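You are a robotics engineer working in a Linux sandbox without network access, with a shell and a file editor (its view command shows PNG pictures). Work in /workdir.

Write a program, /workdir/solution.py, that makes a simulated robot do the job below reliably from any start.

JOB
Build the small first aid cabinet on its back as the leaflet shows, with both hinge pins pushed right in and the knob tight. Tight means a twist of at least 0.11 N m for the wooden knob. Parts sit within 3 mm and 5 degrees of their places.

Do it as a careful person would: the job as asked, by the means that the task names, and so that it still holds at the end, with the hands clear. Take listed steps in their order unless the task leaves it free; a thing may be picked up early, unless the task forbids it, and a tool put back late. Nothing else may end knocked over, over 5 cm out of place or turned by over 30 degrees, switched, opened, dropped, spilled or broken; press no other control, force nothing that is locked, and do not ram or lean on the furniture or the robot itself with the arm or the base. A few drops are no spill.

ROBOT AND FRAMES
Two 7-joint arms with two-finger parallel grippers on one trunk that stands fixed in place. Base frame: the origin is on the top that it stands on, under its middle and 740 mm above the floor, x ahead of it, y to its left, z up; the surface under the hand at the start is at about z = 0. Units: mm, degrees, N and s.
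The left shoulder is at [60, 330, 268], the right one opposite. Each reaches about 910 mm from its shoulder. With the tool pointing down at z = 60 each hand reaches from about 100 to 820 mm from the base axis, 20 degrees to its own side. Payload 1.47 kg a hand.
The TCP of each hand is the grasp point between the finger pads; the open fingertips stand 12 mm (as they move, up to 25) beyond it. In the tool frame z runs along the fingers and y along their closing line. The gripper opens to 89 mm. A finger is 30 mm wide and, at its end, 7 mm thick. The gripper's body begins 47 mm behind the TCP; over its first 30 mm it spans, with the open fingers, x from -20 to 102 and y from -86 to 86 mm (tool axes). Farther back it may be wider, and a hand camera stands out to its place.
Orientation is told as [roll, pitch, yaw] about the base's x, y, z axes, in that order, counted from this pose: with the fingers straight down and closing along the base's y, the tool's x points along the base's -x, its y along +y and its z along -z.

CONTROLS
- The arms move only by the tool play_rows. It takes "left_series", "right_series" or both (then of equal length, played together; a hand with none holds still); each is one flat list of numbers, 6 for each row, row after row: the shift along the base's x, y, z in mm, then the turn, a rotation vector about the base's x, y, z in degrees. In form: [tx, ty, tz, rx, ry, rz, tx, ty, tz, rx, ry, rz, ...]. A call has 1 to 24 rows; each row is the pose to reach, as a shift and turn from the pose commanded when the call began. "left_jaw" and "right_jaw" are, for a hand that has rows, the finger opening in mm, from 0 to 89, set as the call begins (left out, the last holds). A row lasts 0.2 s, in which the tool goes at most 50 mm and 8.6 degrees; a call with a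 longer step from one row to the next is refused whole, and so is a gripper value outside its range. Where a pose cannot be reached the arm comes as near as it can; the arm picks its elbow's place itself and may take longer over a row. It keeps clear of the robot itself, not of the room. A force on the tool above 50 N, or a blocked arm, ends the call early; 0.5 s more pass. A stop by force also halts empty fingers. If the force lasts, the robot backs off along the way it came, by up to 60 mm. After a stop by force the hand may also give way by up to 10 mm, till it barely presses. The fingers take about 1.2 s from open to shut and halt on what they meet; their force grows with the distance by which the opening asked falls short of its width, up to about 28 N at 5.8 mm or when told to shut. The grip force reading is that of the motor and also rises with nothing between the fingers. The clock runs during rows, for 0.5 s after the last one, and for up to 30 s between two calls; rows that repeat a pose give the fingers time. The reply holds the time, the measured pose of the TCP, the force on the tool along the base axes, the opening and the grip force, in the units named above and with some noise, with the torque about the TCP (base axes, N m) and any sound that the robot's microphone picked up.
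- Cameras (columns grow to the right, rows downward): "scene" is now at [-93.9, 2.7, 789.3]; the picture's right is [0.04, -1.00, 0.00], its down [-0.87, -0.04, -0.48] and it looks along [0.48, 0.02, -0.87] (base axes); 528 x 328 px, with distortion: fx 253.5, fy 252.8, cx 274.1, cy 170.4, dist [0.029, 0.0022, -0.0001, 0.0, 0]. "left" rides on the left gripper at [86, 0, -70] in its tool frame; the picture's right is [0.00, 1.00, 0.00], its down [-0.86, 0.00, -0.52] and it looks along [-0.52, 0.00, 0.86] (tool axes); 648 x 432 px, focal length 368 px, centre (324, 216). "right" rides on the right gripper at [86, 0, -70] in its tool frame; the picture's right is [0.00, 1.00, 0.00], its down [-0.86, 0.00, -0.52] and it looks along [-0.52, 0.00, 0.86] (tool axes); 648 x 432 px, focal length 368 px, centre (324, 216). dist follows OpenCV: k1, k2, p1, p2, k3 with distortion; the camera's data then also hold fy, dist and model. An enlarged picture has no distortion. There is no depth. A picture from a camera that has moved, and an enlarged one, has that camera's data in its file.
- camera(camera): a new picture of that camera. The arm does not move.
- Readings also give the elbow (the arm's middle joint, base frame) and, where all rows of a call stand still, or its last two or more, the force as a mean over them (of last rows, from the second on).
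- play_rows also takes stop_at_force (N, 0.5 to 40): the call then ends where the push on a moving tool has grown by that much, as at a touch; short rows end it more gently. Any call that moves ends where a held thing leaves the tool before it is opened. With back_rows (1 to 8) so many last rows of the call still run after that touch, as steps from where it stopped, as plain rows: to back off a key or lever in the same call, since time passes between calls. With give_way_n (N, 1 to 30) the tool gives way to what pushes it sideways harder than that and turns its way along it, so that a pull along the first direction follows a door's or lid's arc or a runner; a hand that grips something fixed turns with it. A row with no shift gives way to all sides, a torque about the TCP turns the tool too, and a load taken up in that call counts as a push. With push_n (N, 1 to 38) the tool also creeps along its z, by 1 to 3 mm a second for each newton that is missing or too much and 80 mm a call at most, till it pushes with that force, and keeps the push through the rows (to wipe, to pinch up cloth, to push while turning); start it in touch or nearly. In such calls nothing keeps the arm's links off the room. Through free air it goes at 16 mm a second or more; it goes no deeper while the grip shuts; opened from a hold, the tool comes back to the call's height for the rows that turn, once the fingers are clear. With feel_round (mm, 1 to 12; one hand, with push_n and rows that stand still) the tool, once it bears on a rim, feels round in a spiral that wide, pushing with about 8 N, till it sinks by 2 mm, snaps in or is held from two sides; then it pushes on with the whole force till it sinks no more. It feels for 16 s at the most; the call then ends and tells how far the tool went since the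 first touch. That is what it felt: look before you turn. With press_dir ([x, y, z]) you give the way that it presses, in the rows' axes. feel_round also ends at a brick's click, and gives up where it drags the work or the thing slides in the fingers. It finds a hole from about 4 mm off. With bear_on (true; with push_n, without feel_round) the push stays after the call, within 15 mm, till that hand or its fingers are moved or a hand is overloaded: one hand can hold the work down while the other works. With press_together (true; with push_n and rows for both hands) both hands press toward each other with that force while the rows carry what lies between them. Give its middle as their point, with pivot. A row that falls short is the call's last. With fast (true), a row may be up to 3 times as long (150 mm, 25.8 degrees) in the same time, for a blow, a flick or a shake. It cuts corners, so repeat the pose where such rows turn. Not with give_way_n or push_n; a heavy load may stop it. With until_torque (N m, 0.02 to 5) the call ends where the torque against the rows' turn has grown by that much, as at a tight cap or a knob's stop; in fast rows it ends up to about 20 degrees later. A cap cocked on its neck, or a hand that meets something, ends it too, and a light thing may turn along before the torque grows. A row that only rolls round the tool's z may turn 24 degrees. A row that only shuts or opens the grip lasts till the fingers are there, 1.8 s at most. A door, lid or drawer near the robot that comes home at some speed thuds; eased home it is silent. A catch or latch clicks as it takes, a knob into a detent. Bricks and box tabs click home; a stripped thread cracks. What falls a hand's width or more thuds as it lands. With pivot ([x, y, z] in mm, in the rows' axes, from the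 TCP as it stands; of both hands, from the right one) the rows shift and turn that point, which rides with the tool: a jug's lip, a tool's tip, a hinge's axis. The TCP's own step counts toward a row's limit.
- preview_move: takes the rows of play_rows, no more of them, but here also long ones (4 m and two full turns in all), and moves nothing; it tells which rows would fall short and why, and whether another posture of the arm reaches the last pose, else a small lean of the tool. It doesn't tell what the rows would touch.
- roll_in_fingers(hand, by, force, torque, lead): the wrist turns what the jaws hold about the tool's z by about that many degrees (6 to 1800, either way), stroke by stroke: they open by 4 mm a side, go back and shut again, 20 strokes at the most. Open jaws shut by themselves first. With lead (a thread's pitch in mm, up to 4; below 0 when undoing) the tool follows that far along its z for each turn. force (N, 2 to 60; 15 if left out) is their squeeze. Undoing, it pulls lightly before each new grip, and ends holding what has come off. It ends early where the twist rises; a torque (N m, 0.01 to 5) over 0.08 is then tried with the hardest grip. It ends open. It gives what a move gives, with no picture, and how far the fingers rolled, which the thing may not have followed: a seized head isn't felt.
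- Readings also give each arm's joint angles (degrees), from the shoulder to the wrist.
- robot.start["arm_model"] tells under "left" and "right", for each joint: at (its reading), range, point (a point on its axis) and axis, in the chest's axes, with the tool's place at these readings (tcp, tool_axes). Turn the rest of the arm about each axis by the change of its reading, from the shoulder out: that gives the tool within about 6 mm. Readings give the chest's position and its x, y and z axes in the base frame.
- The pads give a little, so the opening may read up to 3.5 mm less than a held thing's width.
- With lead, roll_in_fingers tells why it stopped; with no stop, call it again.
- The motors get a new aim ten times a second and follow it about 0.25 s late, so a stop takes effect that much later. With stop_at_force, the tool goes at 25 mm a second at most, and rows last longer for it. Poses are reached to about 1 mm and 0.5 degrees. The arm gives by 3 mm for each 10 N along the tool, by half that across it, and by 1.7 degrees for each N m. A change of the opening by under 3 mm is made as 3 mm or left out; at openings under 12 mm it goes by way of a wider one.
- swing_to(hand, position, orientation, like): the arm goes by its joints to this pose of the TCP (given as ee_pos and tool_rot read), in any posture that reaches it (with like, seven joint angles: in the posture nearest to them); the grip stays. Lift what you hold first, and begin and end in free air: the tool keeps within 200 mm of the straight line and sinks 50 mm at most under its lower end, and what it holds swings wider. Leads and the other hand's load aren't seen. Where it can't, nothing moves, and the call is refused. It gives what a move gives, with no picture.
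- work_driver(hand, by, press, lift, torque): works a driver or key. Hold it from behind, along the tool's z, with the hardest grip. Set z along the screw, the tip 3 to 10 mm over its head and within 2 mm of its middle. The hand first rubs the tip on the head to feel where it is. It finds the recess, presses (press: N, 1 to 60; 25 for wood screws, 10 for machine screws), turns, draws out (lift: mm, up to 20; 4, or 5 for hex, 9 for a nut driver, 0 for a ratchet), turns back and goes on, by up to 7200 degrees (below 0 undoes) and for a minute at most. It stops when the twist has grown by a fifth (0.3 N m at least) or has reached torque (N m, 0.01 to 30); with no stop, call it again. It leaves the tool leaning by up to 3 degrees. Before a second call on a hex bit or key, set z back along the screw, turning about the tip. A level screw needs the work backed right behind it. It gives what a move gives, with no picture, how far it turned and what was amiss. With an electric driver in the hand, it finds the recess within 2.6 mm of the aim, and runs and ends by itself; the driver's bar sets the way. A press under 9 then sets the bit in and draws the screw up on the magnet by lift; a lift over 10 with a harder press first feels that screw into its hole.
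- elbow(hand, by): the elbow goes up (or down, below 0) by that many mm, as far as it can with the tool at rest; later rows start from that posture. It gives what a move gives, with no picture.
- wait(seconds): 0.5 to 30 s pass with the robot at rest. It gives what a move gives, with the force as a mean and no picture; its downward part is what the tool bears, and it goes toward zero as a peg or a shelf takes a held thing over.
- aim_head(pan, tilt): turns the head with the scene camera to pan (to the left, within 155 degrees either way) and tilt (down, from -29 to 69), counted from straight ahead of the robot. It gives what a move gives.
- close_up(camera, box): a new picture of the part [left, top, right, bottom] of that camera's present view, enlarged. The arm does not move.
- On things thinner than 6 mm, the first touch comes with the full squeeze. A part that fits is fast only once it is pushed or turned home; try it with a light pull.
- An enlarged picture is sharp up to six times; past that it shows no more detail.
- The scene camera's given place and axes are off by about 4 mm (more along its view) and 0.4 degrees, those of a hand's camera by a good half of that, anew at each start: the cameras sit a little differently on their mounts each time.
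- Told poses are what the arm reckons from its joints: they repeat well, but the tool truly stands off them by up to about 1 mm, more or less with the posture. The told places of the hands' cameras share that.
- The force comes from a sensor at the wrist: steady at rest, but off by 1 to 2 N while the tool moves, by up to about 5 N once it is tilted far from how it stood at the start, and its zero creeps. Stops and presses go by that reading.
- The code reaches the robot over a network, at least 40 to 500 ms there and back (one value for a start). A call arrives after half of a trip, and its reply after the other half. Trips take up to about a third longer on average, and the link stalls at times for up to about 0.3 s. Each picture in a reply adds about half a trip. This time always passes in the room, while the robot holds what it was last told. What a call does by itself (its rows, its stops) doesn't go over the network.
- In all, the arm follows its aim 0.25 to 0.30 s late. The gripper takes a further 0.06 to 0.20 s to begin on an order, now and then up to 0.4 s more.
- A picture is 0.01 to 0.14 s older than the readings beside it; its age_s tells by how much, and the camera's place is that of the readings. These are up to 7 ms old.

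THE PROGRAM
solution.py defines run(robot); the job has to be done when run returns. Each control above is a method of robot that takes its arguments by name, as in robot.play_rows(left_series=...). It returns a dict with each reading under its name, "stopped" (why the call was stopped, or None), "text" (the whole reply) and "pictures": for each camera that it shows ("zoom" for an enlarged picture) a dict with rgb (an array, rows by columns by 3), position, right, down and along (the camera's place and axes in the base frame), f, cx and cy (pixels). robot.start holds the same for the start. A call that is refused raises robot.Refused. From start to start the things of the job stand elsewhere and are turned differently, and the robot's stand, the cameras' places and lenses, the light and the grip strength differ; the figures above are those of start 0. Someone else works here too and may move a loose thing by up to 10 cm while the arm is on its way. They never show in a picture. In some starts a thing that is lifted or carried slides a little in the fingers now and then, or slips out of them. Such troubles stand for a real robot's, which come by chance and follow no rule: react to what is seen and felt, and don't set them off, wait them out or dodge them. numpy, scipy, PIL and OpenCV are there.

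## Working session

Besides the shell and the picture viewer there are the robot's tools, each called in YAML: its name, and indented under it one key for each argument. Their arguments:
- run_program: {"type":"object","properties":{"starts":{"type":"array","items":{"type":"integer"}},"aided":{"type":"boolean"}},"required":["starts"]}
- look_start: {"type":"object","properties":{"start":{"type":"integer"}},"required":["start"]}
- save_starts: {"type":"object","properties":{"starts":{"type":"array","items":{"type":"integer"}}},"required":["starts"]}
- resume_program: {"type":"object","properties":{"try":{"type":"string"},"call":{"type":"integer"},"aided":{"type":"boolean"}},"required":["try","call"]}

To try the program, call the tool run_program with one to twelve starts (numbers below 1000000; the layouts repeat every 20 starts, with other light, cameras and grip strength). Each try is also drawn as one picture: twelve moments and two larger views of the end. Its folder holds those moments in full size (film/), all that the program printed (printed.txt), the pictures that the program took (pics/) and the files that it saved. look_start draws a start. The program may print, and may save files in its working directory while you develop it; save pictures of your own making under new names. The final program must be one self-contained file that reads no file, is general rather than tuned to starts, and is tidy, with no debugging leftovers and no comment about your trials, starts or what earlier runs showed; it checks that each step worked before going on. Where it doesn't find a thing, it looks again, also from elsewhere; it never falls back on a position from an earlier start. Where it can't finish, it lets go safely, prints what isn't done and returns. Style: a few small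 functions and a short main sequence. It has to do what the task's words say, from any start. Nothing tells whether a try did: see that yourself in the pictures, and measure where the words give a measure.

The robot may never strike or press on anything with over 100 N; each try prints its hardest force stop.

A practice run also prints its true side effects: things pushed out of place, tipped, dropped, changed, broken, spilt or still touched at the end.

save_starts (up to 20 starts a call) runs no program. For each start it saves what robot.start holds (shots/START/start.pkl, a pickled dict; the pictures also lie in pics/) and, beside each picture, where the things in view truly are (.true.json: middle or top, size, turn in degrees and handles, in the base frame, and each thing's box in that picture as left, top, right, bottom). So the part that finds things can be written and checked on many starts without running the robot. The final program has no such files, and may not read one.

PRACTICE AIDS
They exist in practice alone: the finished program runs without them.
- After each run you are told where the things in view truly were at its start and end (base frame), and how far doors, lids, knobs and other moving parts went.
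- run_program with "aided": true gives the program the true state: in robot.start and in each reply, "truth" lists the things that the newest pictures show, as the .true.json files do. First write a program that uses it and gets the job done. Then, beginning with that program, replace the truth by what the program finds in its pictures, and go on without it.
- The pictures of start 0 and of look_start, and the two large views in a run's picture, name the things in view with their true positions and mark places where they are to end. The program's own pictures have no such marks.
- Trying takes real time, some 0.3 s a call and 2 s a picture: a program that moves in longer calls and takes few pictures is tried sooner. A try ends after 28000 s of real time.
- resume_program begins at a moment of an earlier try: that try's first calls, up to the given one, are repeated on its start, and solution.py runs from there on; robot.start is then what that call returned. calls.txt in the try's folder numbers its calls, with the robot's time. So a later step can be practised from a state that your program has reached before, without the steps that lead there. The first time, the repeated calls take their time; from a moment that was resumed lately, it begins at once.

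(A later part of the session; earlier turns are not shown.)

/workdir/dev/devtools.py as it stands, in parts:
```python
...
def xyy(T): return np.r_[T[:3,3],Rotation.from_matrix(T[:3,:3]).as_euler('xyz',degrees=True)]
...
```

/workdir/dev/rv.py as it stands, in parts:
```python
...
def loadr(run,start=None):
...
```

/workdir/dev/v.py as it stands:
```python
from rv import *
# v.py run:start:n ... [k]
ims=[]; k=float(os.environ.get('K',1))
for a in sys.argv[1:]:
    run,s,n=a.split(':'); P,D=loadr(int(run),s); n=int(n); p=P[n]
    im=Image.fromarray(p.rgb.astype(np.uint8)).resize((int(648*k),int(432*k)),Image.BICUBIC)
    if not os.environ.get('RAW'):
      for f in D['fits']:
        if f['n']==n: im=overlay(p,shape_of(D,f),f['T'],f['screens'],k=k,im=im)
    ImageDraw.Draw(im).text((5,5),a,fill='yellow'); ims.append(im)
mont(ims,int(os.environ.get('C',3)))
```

run_program:
  starts: [11,18,14,19,7,10,12,15]
  aided: true

```text
start 11: the program ran to its end; ended at 3031 s after 1820 calls; force stops 0; side effects: none; picture: runs/033_start11/film.png
truly, at the start (base frame, mm): cabinet back panel middle [386.0, -49.0, 6.0], turned -95.0 degrees; hinge side middle [337.0, 201.0, 47.0], turned -167.0 degrees; plain side middle [348.0, 152.0, 41.0], turned -167.0 degrees; end board middle [300.0, 367.0, 46.0], turned -77.0 degrees; grooved shelf middle [319.0, 281.0, 42.0], turned -77.0 degrees; end board middle [310.0, 324.0, 46.0], turned -77.0 degrees; grooved shelf middle [329.0, 238.0, 42.0], turned -77.0 degrees; divider middle [241.0, -483.0, 30.0], turned 12.0 degrees; guard rail middle [191.0, 9.0, 6.0], turned 19.0 degrees; guard rail middle [162.0, -207.0, 6.0], turned -18.0 degrees; guard rail middle [250.0, -52.0, 6.0], turned 1.0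 degrees; glazed cabinet door middle [366.0, -327.0, 30.0], turned 178.0 degrees; wooden knob middle [365.0, -497.0, 15.0], turned -84.0 degrees; leaflet middle [629.0, -80.0, 133.0], turned -90.0 degrees; door rest middle [366.0, -334.0, 9.0], turned -2.0 degrees; board stand middle [324.0, 259.0, 15.0], turned -77.0 degrees
truly, at the end (base frame, mm): cabinet back panel middle [389.0, -35.0, 6.0], turned -98.0 degrees; hinge side middle [300.0, -22.0, 46.0], turned -98.0 degrees; plain side middle [471.0, -48.0, 40.0], turned 82.0 degrees; end board middle [407.0, 89.0, 45.0], turned -99.0 degrees; grooved shelf middle [383.0, -77.0, 41.0], turned 81.0 degrees; end board middle [371.0, -160.0, 45.0], turned -99.0 degrees; grooved shelf middle [395.0, 6.0, 41.0], turned -99.0 degrees; divider middle [389.0, -36.0, 37.0], turned 82.0 degrees; guard rail middle [391.0, -19.0, 72.0], turned -98.0 degrees; guard rail middle [403.0, 63.0, 72.0], turned -99.0 degrees; guard rail middle [379.0, -103.0, 72.0], turned -99.0 degrees; glazed cabinet door middle [382.0, -35.0, 90.0], turned -98.0 degrees; hinge pin middle [106.0, -508.0, 13.0], turned -78.0 degrees; wooden knob middle [365.0, -497.0, 15.0], turned -84.0 degrees; red knob middle [305.0, 465.0, 16.0], turned -90.0 degrees; short glazing bead middle [415.0, 460.0, 9.0], turned -90.0 degrees
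790 TROUBLE the rail had to be drawn clear of the cabinet
828 TROUBLE the fingers met something beside the rail
1084 TROUBLE the pin does not go right in
1351 TROUBLE the pin does not go in
1669 TROUBLE the pin does not go in
1977 TROUBLE the pin does not go in
2284 TROUBLE the pin does not go in
2373 TROUBLE no hand can bring the hinge pin
2655 TROUBLE the pin does not go in
2983 TROUBLE the pin does not go in
2983 TROUBLE the pin does not go in
Stopped: the pin does not go in. Not done: hinge pin, hinge pin, knob.
end 3028.6 482 pics

start 18: the program ran to its end; ended at 1573 s after 762 calls; force stops 0; side effects: none; picture: runs/033_start18/film.png
truly, at the start (base frame, mm): cabinet back panel middle [379.0, 19.0, 6.0], turned -94.0 degrees; hinge side middle [380.0, 281.0, 47.0], turned 163.0 degrees; plain side middle [364.0, 233.0, 41.0], turned 163.0 degrees; end board middle [430.0, 442.0, 46.0], turned -107.0 degrees; grooved shelf middle [404.0, 359.0, 42.0], turned -107.0 degrees; end board middle [417.0, 400.0, 46.0], turned -107.0 degrees; grooved shelf middle [391.0, 317.0, 42.0], turned -107.0 degrees; divider middle [321.0, -445.0, 30.0], turned -21.0 degrees; guard rail middle [162.0, 142.0, 6.0], turned 19.0 degrees; guard rail middle [170.0, -32.0, 6.0], turned 21.0 degrees; guard rail middle [245.0, 36.0, 6.0], turned 0.0 degrees; glazed cabinet door middle [360.0, -238.0, 30.0], turned 180.0 degrees; hinge pin middle [190.0, -396.0, 13.0], turned -111.0 degrees; hinge pin middle [232.0, -412.0, 13.0], turned -111.0 degrees; wooden knob middle [503.0, -407.0, 15.0], turned -52.0 degrees; leaflet middle [619.0, -20.0, 133.0], turned -90.0 degrees
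truly, at the end (base frame, mm): cabinet back panel middle [379.0, 20.0, 6.0], turned -94.0 degrees; hinge side middle [290.0, 27.0, 46.0], turned -94.0 degrees; plain side middle [462.0, 14.0, 40.0], turned 86.0 degrees; end board middle [389.0, 146.0, 45.0], turned -94.0 degrees; grooved shelf middle [376.0, -22.0, 41.0], turned 86.0 degrees; end board middle [370.0, -105.0, 45.0], turned -94.0 degrees; grooved shelf middle [382.0, 62.0, 41.0], turned -94.0 degrees; divider middle [379.0, 20.0, 37.0], turned 86.0 degrees; guard rail middle [387.0, 120.0, 72.0], turned 86.0 degrees; guard rail middle [381.0, 36.0, 72.0], turned -94.0 degrees; guard rail middle [375.0, -47.0, 72.0], turned -94.0 degrees; glazed cabinet door middle [359.0, -234.0, 30.0], turned -179.0 degrees; hinge pin middle [189.0, -396.0, 13.0], turned -110.0 degrees; hinge pin middle [232.0, -412.0, 13.0], turned -110.0 degrees; wooden knob middle [503.0, -407.0, 15.0], turned -52.0 degrees; pin block middle [269.0, -426.0, 8.0], turned -111.0 degrees
786 TROUBLE the rail had to be drawn clear of the cabinet
922 TROUBLE the cabinet is not where it was seen
1008 TROUBLE the cabinet is not where it was seen
1102 TROUBLE the cabinet is not where it was seen
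1188 TROUBLE the cabinet is not where it was seen
1274 TROUBLE the cabinet is not where it was seen
1358 TROUBLE the cabinet is not where it was seen
1444 TROUBLE the cabinet is not where it was seen
1542 TROUBLE the cabinet is not where it was seen
1542 TROUBLE the cabinet is not where it was seen
Stopped: the cabinet is not where it was seen. Not done: door, hinge pin, hinge pin, knob.
end 1573.0 139 pics

start 14: the program ran to its end; ended at 903 s after 531 calls; force stops 0; side effects: none; picture: runs/033_start14/film.png
truly, at the start (base frame, mm): cabinet back panel middle [367.0, 15.0, 6.0], turned -89.0 degrees; hinge side middle [379.0, 295.0, 47.0], turned 173.0 degrees; plain side middle [373.0, 245.0, 41.0], turned 173.0 degrees; end board middle [398.0, 463.0, 46.0], turned -97.0 degrees; grooved shelf middle [388.0, 376.0, 42.0], turned -97.0 degrees; end board middle [393.0, 420.0, 46.0], turned -97.0 degrees; grooved shelf middle [383.0, 332.0, 42.0], turned -97.0 degrees; divider middle [313.0, -399.0, 30.0], turned 4.0 degrees; guard rail middle [179.0, 126.0, 6.0], turned 13.0 degrees; guard rail middle [158.0, -70.0, 6.0], turned 16.0 degrees; guard rail middle [230.0, 29.0, 6.0], turned -4.0 degrees; glazed cabinet door middle [360.0, -238.0, 30.0], turned 180.0 degrees; hinge pin middle [218.0, -406.0, 13.0], turned -86.0 degrees; wooden knob middle [539.0, -319.0, 15.0], turned -88.0 degrees; door rest middle [360.0, -245.0, 9.0], turned 0.0 degrees; board stand middle [385.0, 354.0, 15.0], turned -97.0 degrees
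truly, at the end (base frame, mm): cabinet back panel middle [367.0, 15.0, 6.0], turned -89.0 degrees; hinge side middle [277.0, 15.0, 46.0], turned -89.0 degrees; plain side middle [450.0, 17.0, 40.0], turned 91.0 degrees; end board middle [365.0, 142.0, 45.0], turned -89.0 degrees; grooved shelf middle [367.0, -26.0, 41.0], turned 91.0 degrees; end board middle [369.0, -110.0, 45.0], turned -89.0 degrees; grooved shelf middle [367.0, 58.0, 41.0], turned -89.0 degrees; divider middle [367.0, 16.0, 37.0], turned 90.0 degrees; guard rail middle [179.0, 126.0, 6.0], turned 13.0 degrees; guard rail middle [365.0, 116.0, 72.0], turned -89.0 degrees; guard rail middle [230.0, 29.0, 6.0], turned -4.0 degrees; glazed cabinet door middle [360.0, -238.0, 30.0], turned 180.0 degrees; hinge pin middle [173.0, -409.0, 13.0], turned -86.0 degrees; hinge pin middle [218.0, -406.0, 13.0], turned -86.0 degrees; wooden knob middle [539.0, -319.0, 15.0], turned -88.0 degrees; pin block middle [258.0, -403.0, 8.0], turned -86.0 degrees
605 TROUBLE the fingers missed the rail
705 TROUBLE the right hand does not get through
732 TROUBLE the right hand does not get through
760 TROUBLE the right hand does not get through
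784 TROUBLE the right hand does not get through
815 TROUBLE the right hand does not get through
839 TROUBLE the right hand does not get through
867 TROUBLE the right hand does not get through
894 TROUBLE the right hand does not get through
894 TROUBLE the right hand does not get through
Stopped: the right hand does not get through. Not done: rail, rail, door, hinge pin, hinge pin, knob.
end 898.9 116 pics

start 19: the program ran to its end; ended at 1596 s after 714 calls; force stops 0; side effects: none; picture: runs/033_start19/film.png
truly, at the start (base frame, mm): cabinet back panel middle [316.0, -19.0, 6.0], turned -90.0 degrees; hinge side middle [258.0, 239.0, 47.0], turned -172.0 degrees; plain side middle [265.0, 188.0, 41.0], turned -172.0 degrees; end board middle [234.0, 406.0, 46.0], turned -82.0 degrees; grooved shelf middle [246.0, 319.0, 42.0], turned -82.0 degrees; end board middle [240.0, 363.0, 46.0], turned -82.0 degrees; grooved shelf middle [253.0, 275.0, 42.0], turned -82.0 degrees; divider middle [320.0, -449.0, 30.0], turned -5.0 degrees; guard rail middle [99.0, 63.0, 6.0], turned 5.0 degrees; guard rail middle [126.0, -178.0, 6.0], turned 3.0 degrees; guard rail middle [170.0, -52.0, 6.0], turned 9.0 degrees; glazed cabinet door middle [313.0, -276.0, 30.0], turned 179.0 degrees; hinge pin middle [225.0, -440.0, 13.0], turned -95.0 degrees; wooden knob middle [497.0, -360.0, 15.0], turned -109.0 degrees; leaflet middle [579.0, -30.0, 133.0], turned -90.0 degrees; door rest middle [312.0, -283.0, 9.0], turned -1.0 degrees
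truly, at the end (base frame, mm): cabinet back panel middle [316.0, -21.0, 6.0], turned -89.0 degrees; hinge side middle [225.0, -24.0, 46.0], turned -89.0 degrees; plain side middle [399.0, -19.0, 40.0], turned 91.0 degrees; end board middle [313.0, 105.0, 45.0], turned -89.0 degrees; grooved shelf middle [316.0, -63.0, 41.0], turned 91.0 degrees; end board middle [318.0, -147.0, 45.0], turned -89.0 degrees; grooved shelf middle [315.0, 21.0, 41.0], turned -89.0 degrees; divider middle [315.0, -21.0, 37.0], turned 91.0 degrees; guard rail middle [314.0, 78.0, 72.0], turned -89.0 degrees; guard rail middle [316.0, -5.0, 72.0], turned -89.0 degrees; guard rail middle [317.0, -89.0, 72.0], turned -89.0 degrees; glazed cabinet door middle [308.0, -22.0, 90.0], turned -89.0 degrees; wooden knob middle [385.0, -20.0, 105.0], turned 179.0 degrees; pin block middle [266.0, -444.0, 8.0], turned -95.0 degrees; red knob middle [255.0, 515.0, 16.0], turned -90.0 degrees; short glazing bead middle [365.0, 510.0, 9.0], turned -90.0 degrees
805 TROUBLE the right hand does not get through
936 TROUBLE the rail had to be drawn clear of the cabinet
end 1594.8 150 pics

start 7: the program ran to its end; ended at 1580 s after 783 calls; force stops 0; side effects: none; picture: runs/033_start7/film.png
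truly, at the start (base frame, mm): cabinet back panel middle [394.0, 38.0, 6.0], turned -86.0 degrees; hinge side middle [363.0, 300.0, 47.0], turned -166.0 degrees; plain side middle [375.0, 251.0, 41.0], turned -166.0 degrees; end board middle [322.0, 464.0, 46.0], turned -76.0 degrees; grooved shelf middle [343.0, 379.0, 42.0], turned -76.0 degrees; end board middle [333.0, 422.0, 46.0], turned -76.0 degrees; grooved shelf middle [354.0, 336.0, 42.0], turned -76.0 degrees; divider middle [350.0, -406.0, 30.0], turned 3.0 degrees; guard rail middle [189.0, 130.0, 6.0], turned 5.0 degrees; guard rail middle [158.0, -83.0, 6.0], turned 17.0 degrees; guard rail middle [231.0, 46.0, 6.0], turned 5.0 degrees; glazed cabinet door middle [360.0, -238.0, 30.0], turned 180.0 degrees; hinge pin middle [211.0, -413.0, 13.0], turned -87.0 degrees; hinge pin middle [255.0, -411.0, 13.0], turned -87.0 degrees; wooden knob middle [575.0, -392.0, 15.0], turned -127.0 degrees; board stand middle [349.0, 358.0, 15.0], turned -76.0 degrees
truly, at the end (base frame, mm): cabinet back panel middle [393.0, 39.0, 6.0], turned -86.0 degrees; hinge side middle [303.0, 33.0, 46.0], turned -86.0 degrees; plain side middle [477.0, 45.0, 40.0], turned 94.0 degrees; end board middle [385.0, 165.0, 45.0], turned -86.0 degrees; grooved shelf middle [396.0, -3.0, 41.0], turned 94.0 degrees; end board middle [402.0, -87.0, 45.0], turned -86.0 degrees; grooved shelf middle [390.0, 81.0, 41.0], turned -86.0 degrees; divider middle [393.0, 39.0, 37.0], turned 94.0 degrees; guard rail middle [392.0, 55.0, 72.0], turned -86.0 degrees; guard rail middle [387.0, 139.0, 72.0], turned -86.0 degrees; guard rail middle [398.0, -28.0, 72.0], turned -86.0 degrees; glazed cabinet door middle [386.0, 38.0, 90.0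], turned -86.0 degrees; wooden knob middle [464.0, 43.0, 105.0], turned 148.0 degrees; pin block middle [297.0, -408.0, 8.0], turned -87.0 degrees; board stand middle [349.0, 358.0, 15.0], turned -76.0 degrees; red knob middle [305.0, 565.0, 16.0], turned -90.0 degrees
957 TROUBLE the fingers met something beside the hinge pin
995 TROUBLE the fingers met something beside the hinge pin
1036 TROUBLE the fingers met something beside the hinge pin
1077 TROUBLE the fingers met something beside the hinge pin
1114 TROUBLE the fingers met something beside the hinge pin
end 1578.0 157 pics

start 10: the program ran to its end; ended at 1268 s after 653 calls; force stops 0; side effects: none; picture: runs/033_start10/film.png
truly, at the start (base frame, mm): cabinet back panel middle [385.0, 20.0, 6.0], turned -90.0 degrees; hinge side middle [365.0, 252.0, 47.0], turned 180.0 degrees; plain side middle [365.0, 201.0, 41.0], turned 180.0 degrees; end board middle [366.0, 421.0, 46.0], turned -90.0 degrees; grooved shelf middle [365.0, 333.0, 42.0], turned -90.0 degrees; end board middle [365.0, 377.0, 46.0], turned -90.0 degrees; grooved shelf middle [365.0, 289.0, 42.0], turned -90.0 degrees; divider middle [355.0, -451.0, 30.0], turned -28.0 degrees; guard rail middle [191.0, 158.0, 6.0], turned -6.0 degrees; guard rail middle [156.0, -40.0, 6.0], turned 22.0 degrees; guard rail middle [224.0, -36.0, 6.0], turned -4.0 degrees; glazed cabinet door middle [360.0, -238.0, 30.0], turned 180.0 degrees; hinge pin middle [231.0, -386.0, 13.0], turned -118.0 degrees; wooden knob middle [577.0, -288.0, 15.0], turned -128.0 degrees; leaflet middle [622.0, 19.0, 133.0], turned -90.0 degrees; board stand middle [365.0, 311.0, 15.0], turned -90.0 degrees
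truly, at the end (base frame, mm): cabinet back panel middle [385.0, 21.0, 6.0], turned -90.0 degrees; hinge side middle [295.0, 21.0, 46.0], turned -90.0 degrees; plain side middle [469.0, 20.0, 40.0], turned 90.0 degrees; end board middle [387.0, 147.0, 45.0], turned -90.0 degrees; grooved shelf middle [386.0, -21.0, 41.0], turned 90.0 degrees; end board middle [385.0, -105.0, 45.0], turned -90.0 degrees; grooved shelf middle [386.0, 63.0, 41.0], turned -90.0 degrees; divider middle [386.0, 21.0, 37.0], turned 90.0 degrees; guard rail middle [386.0, 36.0, 72.0], turned -90.0 degrees; guard rail middle [386.0, -48.0, 72.0], turned -90.0 degrees; glazed cabinet door middle [377.0, 19.0, 90.0], turned -90.0 degrees; wooden knob middle [455.0, 18.0, 105.0], turned 151.0 degrees; pin block middle [305.0, -425.0, 8.0], turned -117.0 degrees; red knob middle [305.0, 565.0, 16.0], turned -90.0 degrees; board stand middle [365.0, 311.0, 15.0], turned -90.0 degrees; short glazing bead middle [415.0, 560.0, 9.0], turned -90.0 degrees
end 1266.5 143 pics

start 12: the program ran to its end; ended at 1604 s after 1002 calls; force stops 0; side effects: none; picture: runs/033_start12/film.png
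truly, at the start (base frame, mm): cabinet back panel middle [387.0, 22.0, 6.0], turned -86.0 degrees; hinge side middle [336.0, 304.0, 47.0], turned 170.0 degrees; plain side middle [327.0, 254.0, 41.0], turned 170.0 degrees; end board middle [366.0, 471.0, 46.0], turned -100.0 degrees; grooved shelf middle [350.0, 384.0, 42.0], turned -100.0 degrees; end board middle [358.0, 427.0, 46.0], turned -100.0 degrees; grooved shelf middle [343.0, 341.0, 42.0], turned -100.0 degrees; divider middle [344.0, -404.0, 30.0], turned 14.0 degrees; guard rail middle [165.0, 119.0, 6.0], turned -30.0 degrees; guard rail middle [197.0, -58.0, 6.0], turned 0.0 degrees; guard rail middle [239.0, 48.0, 6.0], turned -4.0 degrees; glazed cabinet door middle [360.0, -238.0, 30.0], turned 180.0 degrees; hinge pin middle [209.0, -438.0, 13.0], turned -76.0 degrees; hinge pin middle [252.0, -427.0, 13.0], turned -76.0 degrees; wooden knob middle [443.0, -435.0, 15.0], turned -120.0 degrees; board stand middle [346.0, 362.0, 15.0], turned -100.0 degrees
truly, at the end (base frame, mm): cabinet back panel middle [387.0, 24.0, 6.0], turned -87.0 degrees; hinge side middle [297.0, 19.0, 46.0], turned -87.0 degrees; plain side middle [470.0, 29.0, 40.0], turned 93.0 degrees; end board middle [380.0, 150.0, 45.0], turned -87.0 degrees; grooved shelf middle [390.0, -18.0, 41.0], turned 93.0 degrees; end board middle [395.0, -102.0, 45.0], turned -87.0 degrees; grooved shelf middle [385.0, 66.0, 41.0], turned -86.0 degrees; divider middle [387.0, 25.0, 37.0], turned 93.0 degrees; guard rail middle [381.0, 124.0, 72.0], turned -87.0 degrees; guard rail middle [386.0, 40.0, 72.0], turned -86.0 degrees; guard rail middle [391.0, -44.0, 72.0], turned -87.0 degrees; glazed cabinet door middle [380.0,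 24.0, 90.0], turned -87.0 degrees; hinge pin middle [360.0, -172.0, 5.0], turned 38.0 degrees; wooden knob middle [443.0, -435.0, 15.0], turned -120.0 degrees; pin block middle [291.0, -418.0, 8.0], turned -76.0 degrees; board stand middle [346.0, 362.0, 15.0], turned -100.0 degrees
768 TROUBLE the rail had to be drawn clear of the cabinet
1009 TROUBLE the pin does not go right in
1207 TROUBLE the pin does not go right in
1272 TROUBLE no hinge pin is to be seen
1337 TROUBLE no hinge pin is to be seen
1399 TROUBLE no hinge pin is to be seen
1467 TROUBLE no hinge pin is to be seen
1535 TROUBLE no hinge pin is to be seen
1599 TROUBLE no hinge pin is to be seen
1599 TROUBLE no hinge pin is to be seen
Stopped: no hinge pin is to be seen. Not done: hinge pin, hinge pin, knob.
end 1603.9 225 pics

start 15: the program ran to its end; ended at 1415 s after 1049 calls; force stops 0; side effects: none; picture: runs/033_start15/film.png
truly, at the start (base frame, mm): cabinet back panel middle [381.0, 24.0, 6.0], turned -92.0 degrees; hinge side middle [299.0, 302.0, 47.0], turned -166.0 degrees; plain side middle [311.0, 253.0, 41.0], turned -166.0 degrees; end board middle [259.0, 467.0, 46.0], turned -76.0 degrees; grooved shelf middle [280.0, 381.0, 42.0], turned -76.0 degrees; end board middle [270.0, 424.0, 46.0], turned -76.0 degrees; grooved shelf middle [290.0, 339.0, 42.0], turned -76.0 degrees; divider middle [318.0, -431.0, 30.0], turned -7.0 degrees; guard rail middle [178.0, 103.0, 6.0], turned 17.0 degrees; guard rail middle [150.0, -81.0, 6.0], turned -9.0 degrees; guard rail middle [242.0, 36.0, 6.0], turned 9.0 degrees; glazed cabinet door middle [360.0, -238.0, 30.0], turned 180.0 degrees; hinge pin middle [224.0, -419.0, 13.0], turned -97.0 degrees; wooden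 knob middle [538.0, -359.0, 15.0], turned -100.0 degrees; board stand middle [285.0, 360.0, 15.0], turned -76.0 degrees; door rest middle [360.0, -245.0, 9.0], turned 0.0 degrees
truly, at the end (base frame, mm): cabinet back panel middle [381.0, 26.0, 6.0], turned -92.0 degrees; hinge side middle [291.0, 30.0, 46.0], turned -92.0 degrees; plain side middle [464.0, 24.0, 40.0], turned 88.0 degrees; end board middle [386.0, 152.0, 45.0], turned -92.0 degrees; grooved shelf middle [379.0, -15.0, 41.0], turned 88.0 degrees; end board middle [376.0, -99.0, 45.0], turned -92.0 degrees; grooved shelf middle [382.0, 69.0, 41.0], turned -92.0 degrees; divider middle [381.0, 27.0, 37.0], turned 88.0 degrees; guard rail middle [178.0, 103.0, 6.0], turned 17.0 degrees; guard rail middle [78.0, -16.0, 6.0], turned -10.0 degrees; guard rail middle [242.0, 36.0, 6.0], turned 9.0 degrees; glazed cabinet door middle [360.0, -238.0, 30.0], turned 180.0 degrees; hinge pin middle [179.0, -413.0, 13.0], turned -97.0 degrees; hinge pin middle [224.0, -419.0, 13.0], turned -97.0 degrees; wooden knob middle [538.0, -359.0, 15.0], turned -100.0 degrees; pin block middle [263.0, -424.0, 8.0], turned -97.0 degrees
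577 TROUBLE the end board does not go in
825 TROUBLE the end board does not go in
1183 TROUBLE the fingers missed the rail
1215 TROUBLE no hand can bring the rail
1244 TROUBLE no hand can bring the rail
1268 TROUBLE no hand can bring the rail
1297 TROUBLE no hand can bring the rail
1323 TROUBLE no hand can bring the rail
1370 TROUBLE no hand can bring the rail
1412 TROUBLE no hand can bring the rail
1412 TROUBLE no hand can bring the rail
Stopped: no hand can bring the rail. Not done: rail, rail, rail, door, hinge pin, hinge pin, knob.
end 1411.6 145 pics
```

```bash
cd /workdir/dev; F='offset|STOP|TROU|INHAND|FIT|jaw'; W=185 ./lg 33 11 1040 1085 "$F" | tail -22; echo; W=185 ./lg 33 12 985 1010 "$F" | tail -14
```

```text
 1058.4 FIT refit joined pic 121 moved [-0.54 0. -0.17 0. 0.01 0.] like 0.14 -> [386.74 -49.59 12. 0. 0.01 -94.01]
 1058.4 offset hinge pin [17.91 -0.62 -0.01 -0.1 -0.2 0.31] feed
 1060.2 INHAND hinge pin 122 [-11.6 -0.7 -0.3] tilt 0
 1060.2 FIT refit joined pic 122 moved [-0.39 -0. 0.02 -0. -0. -0.] like 0.33 -> [386.77 -49.2 12.19 -0. -0. -94.01]
 1060.2 offset hinge pin [13.56 -0.35 0.19 -0.1 -0.2 0.31] feed
 1061.8 r n=1 {'right_jaw': 20.0} goal [277.8 -213.4 104.6 0.1 0.3 86.3] err [0. 0. 0. 0.1 -0. -0.] F [0. -0.9 0.6] M [0.12 0. -0.01] w 20.4 q7 87.4 
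 1071.8 r n=1 {'right_jaw': 0.0} goal [276.7 -230.3 154.8 0. -0.1 -94.4] err [-0. 0. -0.1 0. 0. 0.] F [0. -0.6 0.6] M [0.09 -0.02 -0.02] w 0.0 q7 -64.9 
 1071.8 FIT refit joined pic 123 moved [-0.5 -1.32 0.04 -0. -0.01 -0.73] like 0.89 -> [385.49 -48.61 12.21 -0. -0.01 -94.74]
 1075.8 offset None [18.7 -0.42 -0.53 0. -0.1 0.34] feed
 1077.2 FIT refit joined pic 124 moved [-0.27 0. -0.27 0. 0.01 0.] like 0.36 -> [385.51 -48.34 11.9 0. 0.01 -94.74]
 1077.2 offset None [14.34 -0.2 -0.73 0. -0.1 0.34] feed
 1079.0 FIT refit joined pic 125 moved [-0.45 -0. -0.21 0. 0.01 -0.] like 0.83 -> [385.55 -47.89 11.97 0. 0.01 -94.74]
 1079.0 offset None [9.16 -0.17 -0.73 0. -0.1 0.34] feed
 1080.8 FIT refit joined pic 126 moved [-0.37 0. -0.07 -0. 0. 0.] like 0.87 -> [385.59 -47.53 12.11 -0. 0. -94.73]
 1080.8 offset None [4.34 -0.56 -0.33 0. -0.1 0.43] feed
 1082.8 r n=4 touch=3.5 goal [274.61 -208.22 103.9 0. -0.1 -94.3] err [1.52 -0.4 -0.2 -0. 0. -0.1] F [0.1 -1.3 1.] M [0.11 0.01 -0.02] w 0.0 q7 -61.5 STOP4 by as much as was asked; the 
 1082.8 FIT refit joined pic 127 moved [-0.43 0.01 0.18 -0.01 -0. 0.] like 0.90 -> [385.63 -47.1 12.35 -0.01 -0. -94.73]
 1082.8 offset None [1.28 -0.91 -0.53 0. -0.1 0.33] feed
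 1084.3 r n=4 touch=3.5 goal [274.51 -204.72 103.7 0. -0.1 -94.4] err [4.81 -0.14 -0.11 0. 0. 0.] F [0.2 -0.9 0.8] M [0.12 0.02 -0.01] w 0.0 q7 -61.5 STOP2 by as much as was asked; the 
 1084.3 FIT refit joined pic 128 moved [-0.99 0.01 0.12 -0.01 -0. 0.] like 0.94 -> [385.72 -46.12 12.29 -0.01 -0. -94.73]
 1084.3 offset None [2.07 -1.04 -0.63 0. -0.1 0.33] feed
 1084.3 TROUBLE the pin does not go right in

 991.3 INHAND hinge pin 117 [-10.6 -0.5 0.4] tilt 2
 991.3 FIT refit joined pic 117 moved [0. -0. 0.22 -0. -0.01 -0.] like 0.21 -> [387.37 21.96 13.16 -0. -0.01 -85.91]
 991.3 offset hinge pin [17.93 -0.65 -0.34 -0.1 0.2 0.21] feed
 992.9 INHAND hinge pin 118 [-10.5 -0.1 0.4] tilt 2
 992.9 FIT refit joined pic 118 moved [-0.32 -0. 0.19 -0. -0.01 -0.] like 0.12 -> [387.35 22.28 13.13 -0. -0.01 -85.91]
 992.9 offset hinge pin [13.18 -0.68 -0.37 -0.1 0.1 0.21] feed
 994.3 r n=1 {'right_jaw': 20.0} goal [302.2 -155. 104.2 0.1 -0.3 94.3] err [-0.01 -0.1 0. 0. -0. 0.] F [0.8 0.5 -0.1] M [-0.08 0.12 0.] w 20.4 q7 85.0 
 1004.4 r n=1 {'right_jaw': 0.0} goal [303.5 -172.5 155.4 0. 0. -86.] err [0. 0. -0.1 0. 0. 0.] F [0.9 0.5 -0.2] M [-0.07 0.14 0.] w 0.0 q7 -71.5 
 1004.4 FIT refit joined pic 119 moved [-1.46 -2.37 0.03 -0. -0.01 -0.37] like 0.89 -> [384.88 23.56 12.97 -0. -0.01 -86.28]
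 1008.0 offset None [18.14 0.25 -0.85 0.1 -0.2 -0.22] feed
 1009.4 r n=4 touch=3.5 goal [300.08 -165.41 104.2 0.1 -0.2 -86.5] err [2.88 -0.15 -0.31 0.1 0.1 -0.] F [0.8 0.6 0.] M [-0.09 0.13 0.] w 0.0 q7 -69.5 STOP4 by as much as was asked; the 
 1009.4 FIT refit joined pic 120 moved [-0.8 -0. 0.1 0. -0. -0.] like 0.85 -> [384.83 24.37 13.04 0. -0. -86.28]
 1009.4 offset None [16.8 0.13 -1.09 0.2 -0.1 -0.22] feed
 1009.4 TROUBLE the pin does not go right in
```

```bash
cd /workdir/dev; W=185 ./lg 33 18 918 923 | tail -4; echo; W=290 ./lg 33 14 690 706 | grep -v cand | tail -6;  W=290 ./lg 33 19 797 806 | grep -v cand | tail -3; echo; W=200 ./lg 33 7 945 958 | tail -6; W=200 ./lg 33 7 1140 1165 'straddle|touch=6'
```

```text
 921.6 PIC 107 right [397.1 19.7 134.2 0.1 0. -94.]
 921.6 INHAND door 107 [-0.1 -7.1 0.8] tilt 0
 921.6 FIT refit joined pic 107 moved [0.27 0.22 -0.03 -0. 0. 0.02] like 0.13 -> [379.34 20.24 10.99 -0. 0. -94.16]
 921.6 TROUBLE the cabinet is not where it was seen

 701.2 r n=3 goal [189.13 1.43 328.11 0. 21. -90.] err [0.28 0.17 0.74 -0.04 0.4 0.09] F [-0.5 -0.7 -0.1] M [0.12 -0.09 -0.03] w 88.9 q7 -66.2 
 701.2 PIC 98 right [189.3 0.9 328.7 0. 21.4 -89.9]
 701.2 >> take right rail
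 703.9 r n=6 goal [173.63 145.43 190. 0. 0. -77.51] err [3.75 -1.27 3.5 0.1 0.2 -0.09] F [-0.3 0.4 0.3] M [-0.04 -0.05 0.] w 88.9 q7 -61.4 right hand out of reach, approached as far as the arm can: row 6 (row 6: the arm would meet the robot's body; short by 6.0 mm and 1.0 degrees)
 704.8 r n=5 goal [173.63 145.43 91.49 0. 0. -77.51] err [3.75 -0.35 102.01 0.2 0.4 -0.09] F [-0.2 -0.2 0.1] M [0.03 -0.02 -0.01] w 88.9 q7 -61.4 right hand out of reach, approached as far as the arm can: row 1 (row 1: the arm would meet the robot's body; short by 34.0 mm and 0.0 degrees)
 704.8 TROUBLE the right hand does not get through
 803.5 FIT straddle RAIL pic 96 moved [-0.23 0.39 -0.04 -0. -0. -0.13] like 0.94 -> [126.24 -177.38 11.95 -0. -0. -87.11]
 805.1 r n=3 goal [125.54 -163.5 82.83 -0. -10. -87.11] err [-18.9 -0.41 10.51 0.09 -0.1 0.5] F [0.2 0. -0.1] M [-0.01 0.02 0.] w 21.9 q7 -62.4 right hand out of reach, approached as far as the arm can: row 1 (row 1: the arm would meet the robot's body; short by 21.0 mm and 1.0 degrees)
 805.1 TROUBLE the right hand does not get through

 954.1 r n=1 {'right_jaw': 22.0} goal [213.4 -462.3 98.4 0.1 0.1 93.6] err [0. -0. -0.1 0. 0. -0.] F [-0.3 0.4 -0.1] M [-0.07 -0.05 0.] w 21.5 q7 21.9 
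 954.1 PIC 108 right [213.4 -462.3 98.3 0.1 0.1 93.6]
 954.1 FIT straddle PIN pic 108 moved [-0.92 -0.09 0.01 -0. 0. -1.62] like 0.72 -> [211.49 -423.59 12.99 -0. 0. -88.03]
 956.0 r n=3 goal [212.11 -441.58 87.99 0. -0. 91.97] err [-0.15 -0.79 -0.39 0.1 0. 0.13] F [-0.6 0.1 0.4] M [-0.02 -0.1 0.] w 21.5 q7 35.6 
 957.0 r n=13 touch=6 goal [212.9 -441.7 32.6 0.1 0. 92.1] err [0.19 -0.01 53. -0. 0. -0.] F [-0.5 -0.3 0.] M [0.03 -0.09 0.] w 21.5 q7 35.6 right hand out of reach, approached as far as the arm can: 
 957.0 TROUBLE the fingers met something beside the hinge pin
 1147.0 FIT straddle PIN pic 123 moved [-0.62 -1.04 -0.05 -0. 0. -2.42] like 0.65 -> [210.93 -424.3 12.96 -0. 0. -89.03]
 1152.1 r n=12 touch=6 goal [211. -442.8 32.9 -0.1 0.3 -89.] err [0. 0.3 0.4 0.1 0. 0.] F [-0.6 -0.1 0.5] M [0.01 -0.09 0.] w 21.5 q7 -83.6 
```

```bash
cd /workdir/dev; cat > tr.py <<'E'
from rv import *
# tr.py run start n0 n1 names
P,D=loadr(int(sys.argv[1]),sys.argv[2]); names=sys.argv[5].split(',')
for n in range(int(sys.argv[3]),int(sys.argv[4])+1):
    d=D['pics'][n]; f=[xyy(f['T'])[[0,1,5]] for f in D['fits'] if f['n']==n]
    print(n,*f,*[(x['name'][-5:],x['centre'],x['yaw'],x['tilt']) for x in d['truth'] if any(k in x['name'] for k in names)])
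E
python3 tr.py 33 12 109 120 panel,door,pin | sed 's/\.0\b//g'; grep -h "FIT check DOOR" ../runs/03[013]_*/log.txt | cut -c10-100; python3 v.py 33:12:112 33:12:118 33:12:119 33:12:120 33:18:107 33:10:112
```

```text
109 [386.95  23.49 -85.98] [386.97  23.2  -85.94] ('panel', [387, 23, 6], -86, 0) (' door', [380, 22, 90], -86, 0) ('e pin', [209, -438, 13], -76, 0) ('e pin', [252, -427, 13], -76, 0)
110 ('panel', [387, 23, 6], -86, 0) (' door', [380, 22, 90], -86, 0) ('e pin', [209, -438, 13], -76, 0) ('e pin', [252, -427, 13], -76, 0) ('block', [291, -418, 8], -76, 0)
111 [ 254.55 -437.63  -78.58] ('panel', [387, 23, 6], -86, 0) (' door', [380, 22, 90], -86, 0) ('e pin', [209, -438, 13], -76, 0) ('e pin', [252, -427, 13], -76, 0) ('block', [291, -418, 8], -76, 0)
112 [387.35  22.24 -85.9 ] ('panel', [387, 23, 6], -86, 0) (' door', [380, 22, 90], -86, 0) ('e pin', [209, -438, 13], -76, 2) ('e pin', [298, -102, 119], -86, 2) (' rest', [360, -245, 9], 0, 0)
113 [387.36  22.19 -85.9 ] ('panel', [387, 23, 6], -86, 0) (' door', [380, 22, 90], -86, 0) ('e pin', [209, -438, 13], -76, 2) ('e pin', [302, -151, 85], -86, 2) (' rest', [360, -245, 9], 0, 0)
114 [387.37  21.97 -85.91] ('panel', [387, 23, 6], -86, 0) (' door', [380, 22, 90], -86, 0) ('e pin', [209, -438, 13], -76, 2) ('e pin', [301, -147, 85], -86, 2) (' rest', [360, -245, 9], 0, 0)
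115 [387.36  22.06 -85.91] ('panel', [387, 23, 6], -86, 0) (' door', [380, 22, 90], -86, 0) ('e pin', [209, -438, 13], -76, 2) ('e pin', [301, -142, 85], -86, 2) (' rest', [360, -245, 9], 0, 0)
116 [387.37  21.96 -85.91] ('panel', [387, 23, 6], -86, 0) (' door', [380, 22, 90], -86, 0) ('e pin', [209, -438, 13], -76, 2) ('e pin', [301, -137, 85], -86, 2) (' rest', [360, -245, 9], 0, 0)
117 [387.37  21.96 -85.91] ('panel', [387, 23, 6], -86, 0) (' door', [380, 22, 90], -86, 0) ('e pin', [209, -438, 13], -76, 2) ('e pin', [300, -132, 85], -86, 2) (' rest', [360, -245, 9], 0, 0)
118 [387.35  22.28 -85.91] ('panel', [387, 23, 6], -86, 0) (' door', [380, 22, 90], -86, 0) ('e pin', [209, -438, 13], -76, 2) ('e pin', [300, -127, 85], -86, 2) (' rest', [360, -245, 9], 0, 0)
119 [384.88  23.56 -86.28] ('panel', [387, 23, 6], -86, 0) (' door', [380, 22, 90], -86, 0) ('e pin', [209, -438, 13], -76, 2) ('e pin', [300, -127, 83], -85, 12) (' rest', [360, -245, 9], 0, 0)
120 [384.83  24.37 -86.28] ('panel', [387, 23, 6], -86, 0) (' door', [380, 23, 90], -87, 0) ('e pin', [209, -438, 13], -76, 2) ('e pin', [299, -125, 83], -85, 12) (' rest', [360, -245, 9], 0, 0)
 FIT check DOOR pic 117 moved [ 0.11 -0.05  0.38 -0.   -0.27 -0.02] like 0.82 -> [387.31  3
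 FIT check DOOR pic 105 moved [ 0.29 -0.    0.09 -0.   -0.22 -0.06] like 0.72 -> [403.24 -4
 FIT check DOOR pic 107 moved [ 0.67  0.    0.21  0.02 -0.27 -0.  ] like 0.86 -> [386.36 -4
 FIT check DOOR pic 104 moved [-0.2   0.14 -1.08 -0.   -0.32 -0.05] like 0.80 -> [384.55 -5
 FIT check DOOR pic 108 moved [ 0.19  0.23 -1.01 -0.01 -0.17 -0.11] like 0.83 -> [381.94 -7
 FIT check DOOR pic 105 moved [ 0.83 -0.06 -0.38  0.02 -0.24 -0.01] like 0.88 -> [398.98  5
 FIT check DOOR pic 105 moved [ 0.66  0.15 -1.04  0.   -0.19 -0.07] like 0.85 -> [367.09  4
 FIT check DOOR pic 114 moved [ 0.23 -0.03  0.06  0.01 -0.11 -0.03] like 0.83 -> [383.99  -
 FIT check DOOR pic 106 moved [ 0.72  0.1  -0.33  0.   -0.22 -0.1 ] like 0.89 -> [385.79  1
 FIT check DOOR pic 112 moved [-0.27  0.03  0.04  0.01 -0.31 -0.02] like 0.86 -> [387.7  -4
 FIT check DOOR pic 109 moved [ 0.28 -0.    0.01  0.02 -0.31  0.03] like 0.87 -> [386.97  2
 FIT check DOOR pic 113 moved [ 0.5  -0.05  0.1   0.02 -0.14 -0.01] like 0.93 -> [315.39 -1
 FIT check DOOR pic 106 moved [ 0.07 -0.01 -0.02 -0.   -0.39 -0.07] like 0.80 -> [392.48  3
```

View /workdir/pics/a.png

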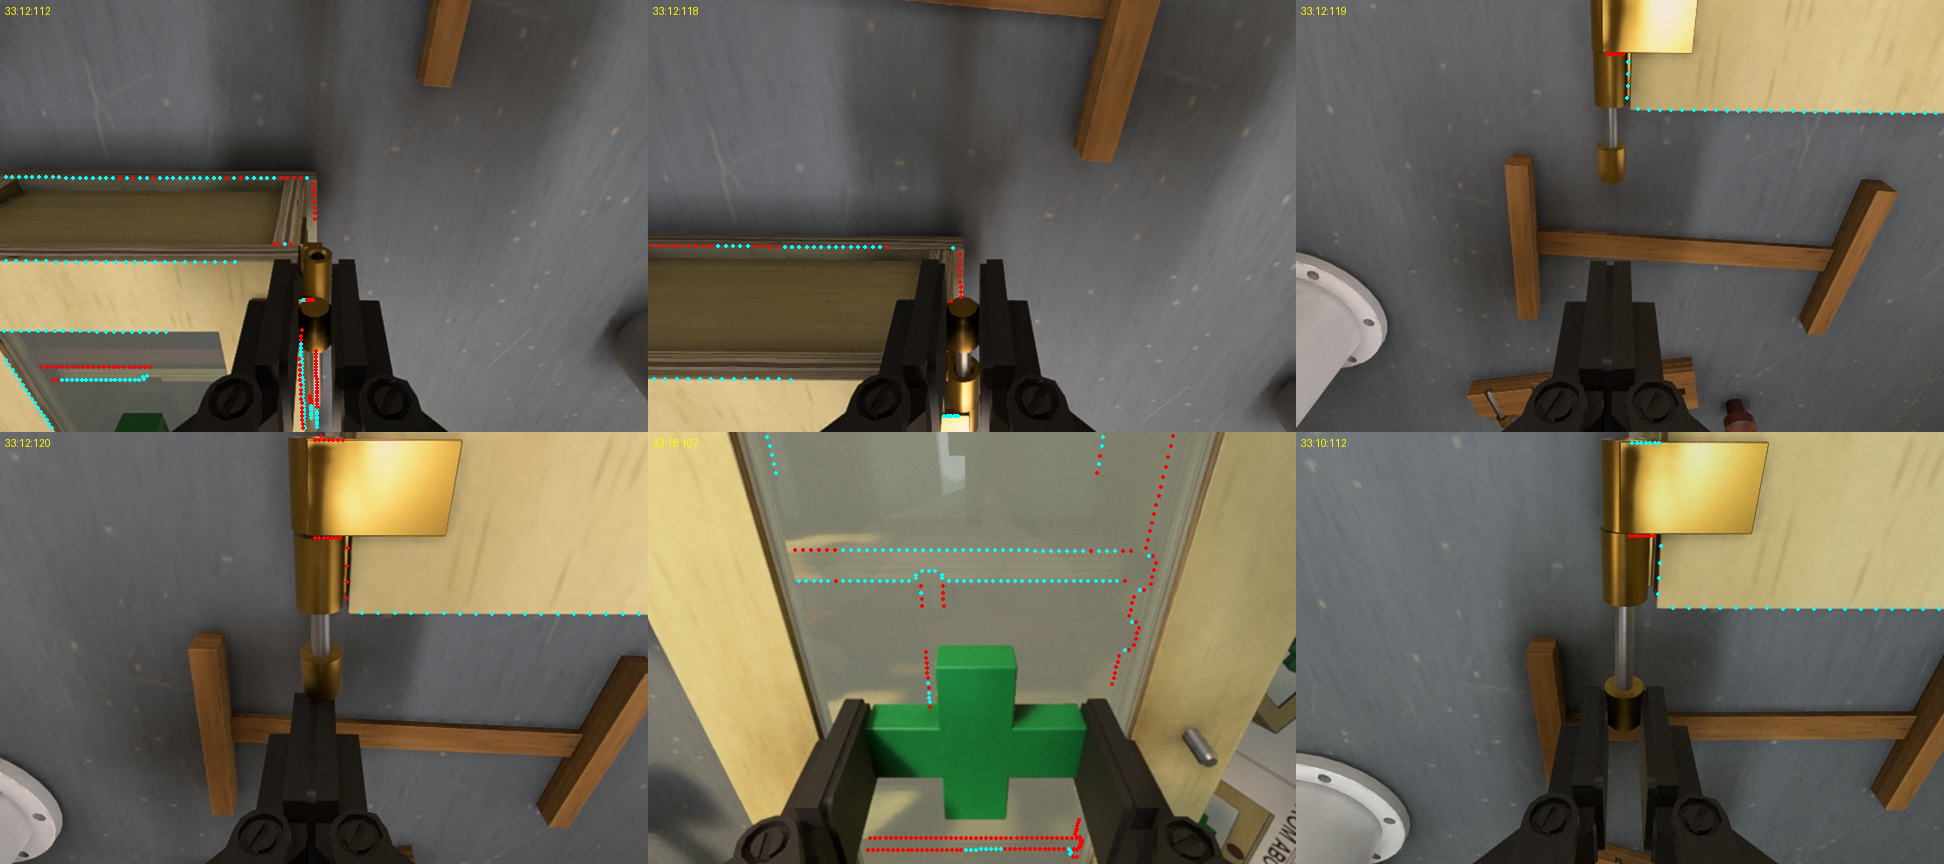

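```bash
cd /workdir/dev; W=140 ./lg 33 15 380 1000 'INHAND|PROBE|straddle|refit|SLID|touch_down|TROU' | head -44; grep -m1 -A0 "957.0 r" ../runs/033_start7/log.txt | cut -c200-420; grep -h -B1 ">> check right hinge" ../runs/033_start{7,10,19}/log.txt >/dev/null; for s in 7 10 19; do grep -E "offset None.*feed|check PIN" ../runs/033_start$s/log.txt | grep -B2 check | cut -c1-75; done
```

```text
 382.8 INHAND end board 48 [-0.4 -0.1 -33.1] tilt 0
 389.1 INHAND end board 49 [-0.4 -0.7 -33.1] tilt 0
 395.3 INHAND end board 50 [-0.3 -0.3 -33.1] tilt 0
 398.0 INHAND end board 51 [-0.7 0.2 -33.3] tilt 0
 400.5 INHAND end board 52 [-0.1 -0.2 -33.2] tilt 0
 401.5 INHAND end board 53 [-0.2 0. -33.2] tilt 0
 401.5 FIT refit joined pic 53 moved [-0.96 0.43 0.47 -0.05 0.01 -0.7] like 0.62 -> [380.48 26.26 12.61 -0.05 0.01 -93.29]
 401.5 offset end board [1.86 -2.8 12.05 -0.1 0.09 0.39] touch_down
 402.9 offset end board [0.62 -0.13 11.55 0.4 0.19 -0.01] touch_down
 405.2 offset end board [0.27 0.25 0.05 0.4 0.09 -0.01] touch_down
 483.1 PROBE left end board False 35 [-1.6 0.5 0.39]
 486.5 INHAND end board 54 [-0.8 0.1 -33.] tilt 0
 486.5 FIT refit joined pic 54 moved [0.54 0.85 0.64 -0.08 -0.01 0.22] like 0.80 -> [381.3 25.67 12.78 -0.08 -0.01 -93.07]
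 486.5 offset end board [0.05 -4.54 11.9 -0.2 0.29 -0.53] touch_down
 487.9 offset end board [-0.57 0.05 12.3 0.4 -0.21 -0.03] touch_down
 490.4 offset end board [-0.07 -0.02 0.5 0.4 -0.21 -0.03] touch_down
 574.1 PROBE left end board False 35 [-0.23 -1.05 0.27]
 576.8 TROUBLE the end board does not go in
 577.8 INHAND end board 55 [-0.3 -0.3 -32.1] tilt 0
 580.3 INHAND end board 56 [0.2 -0.2 -32.5] tilt 0
 586.6 INHAND end board 57 [-0.6 0.3 -31.9] tilt 0
 592.8 INHAND end board 58 [-0.5 -0.1 -32.4] tilt 0
 595.5 INHAND end board 59 [0.3 0.1 -32.7] tilt 0
 630.1 FIT straddle END_BOARD pic 62 moved [1.57 -1.34 -0.35 0. -0. 0.02] like 0.66 -> [291.56 338.83 78.64 0. -0. -166.45]
 640.1 INHAND end board 63 [1.3 -21.9 -140.7] tilt 0
 646.3 INHAND end board 64 [74.1 -131.6 -141.1] tilt 0
 646.3 SLID end board 5.1
 650.5 INHAND end board 65 [109.1 -165.1 -145.7] tilt 0
 650.5 SLID end board 5.3
 653.0 INHAND end board 66 [108.8 -204.9 -146.3] tilt 0
 653.0 SLID end board 5.5
 654.0 INHAND end board 67 [108.8 -204.6 -146.6] tilt 0
 654.0 FIT refit joined pic 67 moved [-0.75 0.77 0.13 -0.02 0. 0.03] like 0.76 -> [379.93 25.87 12.02 -0.02 0. -92.63]
 654.0 offset end board [0.6 -3.06 17.55 0. -0.1 0.13] touch_down
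 655.5 offset end board [0.25 0.12 17.55 -0. -0.1 -0.37] touch_down
 658.7 offset end board [-0.16 0.38 -0.35 0.1 -0.1 -0.37] touch_down
 742.7 PROBE left end board False 35 [-0.89 -0.9 0.23]
 746.2 INHAND end board 68 [108.3 -203.7 -146.7] tilt 0
 746.2 FIT refit joined pic 68 moved [-0.56 0.47 0.62 -0.06 -0.01 -0.48] like 0.75 -> [380.43 26.41 12.51 -0.06 -0.01 -93.11]
 746.2 offset end board [1.82 -3.6 17.2 0. -0.3 0.71] touch_down
 747.6 offset end board [-0.41 0.59 17.6 0. -0.3 0.21] touch_down
 750.7 offset end board [-0.15 0.6 0. 0. -0.1 0.21] touch_down
 822.6 PROBE left end board False 35 [1.07 -0.78 0.01]
 825.3 TROUBLE the end board does not go in
 of reach, approached as far as the arm can: row 2 (row 2: the arm would meet the robot's body; short by 7.0 mm and 0.0 degrees)
 1217.6   offset None [-0.15  0.   -0.09  0.1  -0.1   0.24] feed
 1219.0   offset None [ 1.05  0.14 -0.04  0.1   0.    0.25] feed
 1226.5   FIT check PIN pic 137 moved [ 0.03  1.19 -0.76 -0.   -0.   -0.21]
--
 1334.5   offset None [ 0.46 -1.07 -0.24  0.1   0.    0.22] feed
 1336.2   offset None [-3.24 -0.35  0.16  0.1   0.    0.21] feed
 1343.8   FIT check PIN pic 152 moved [-2.25 -0.74  0.49 -0.   -0.01 -0.04]
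  908.5   offset None [ 0.6   0.66 -0.04  0.2   0.1   0.1 ] feed
  909.9   offset None [ 1.29  0.56 -0.14  0.2   0.1   0.1 ] feed
  916.8   FIT check PIN pic 122 moved [ 0.32  1.55 -0.4   0.    0.02  0.  ]
--
 1020.5   offset None [-0.83 -0.04  0.06 -0.2   0.1  -0.15] feed
 1021.7   offset None [-0.9  -0.3   0.42 -0.2   0.2  -0.25] feed
 1029.1   FIT check PIN pic 138 moved [-0.98 -1.16  0.16 -0.    0.   -0.09]
 1204.2   offset None [-0.31  0.31  0.24 -0.3   0.3  -0.13] feed
 1206.2   offset None [-0.32  0.03  0.04 -0.3   0.3  -0.13] feed
 1215.1   FIT check PIN pic 129 moved [-0.78  0.89 -0.35  0.    0.   -0.11]
--
 1337.3   offset None [-0.33 -0.11 -0.13  0.1  -0.4   0.14] feed
 1339.5   offset None [-0.18  0.06  0.72  0.2  -0.7   0.14] feed
 1348.8   FIT check PIN pic 145 moved [-0.84 -1.32 -0.    0.   -0.   -0.05]
```

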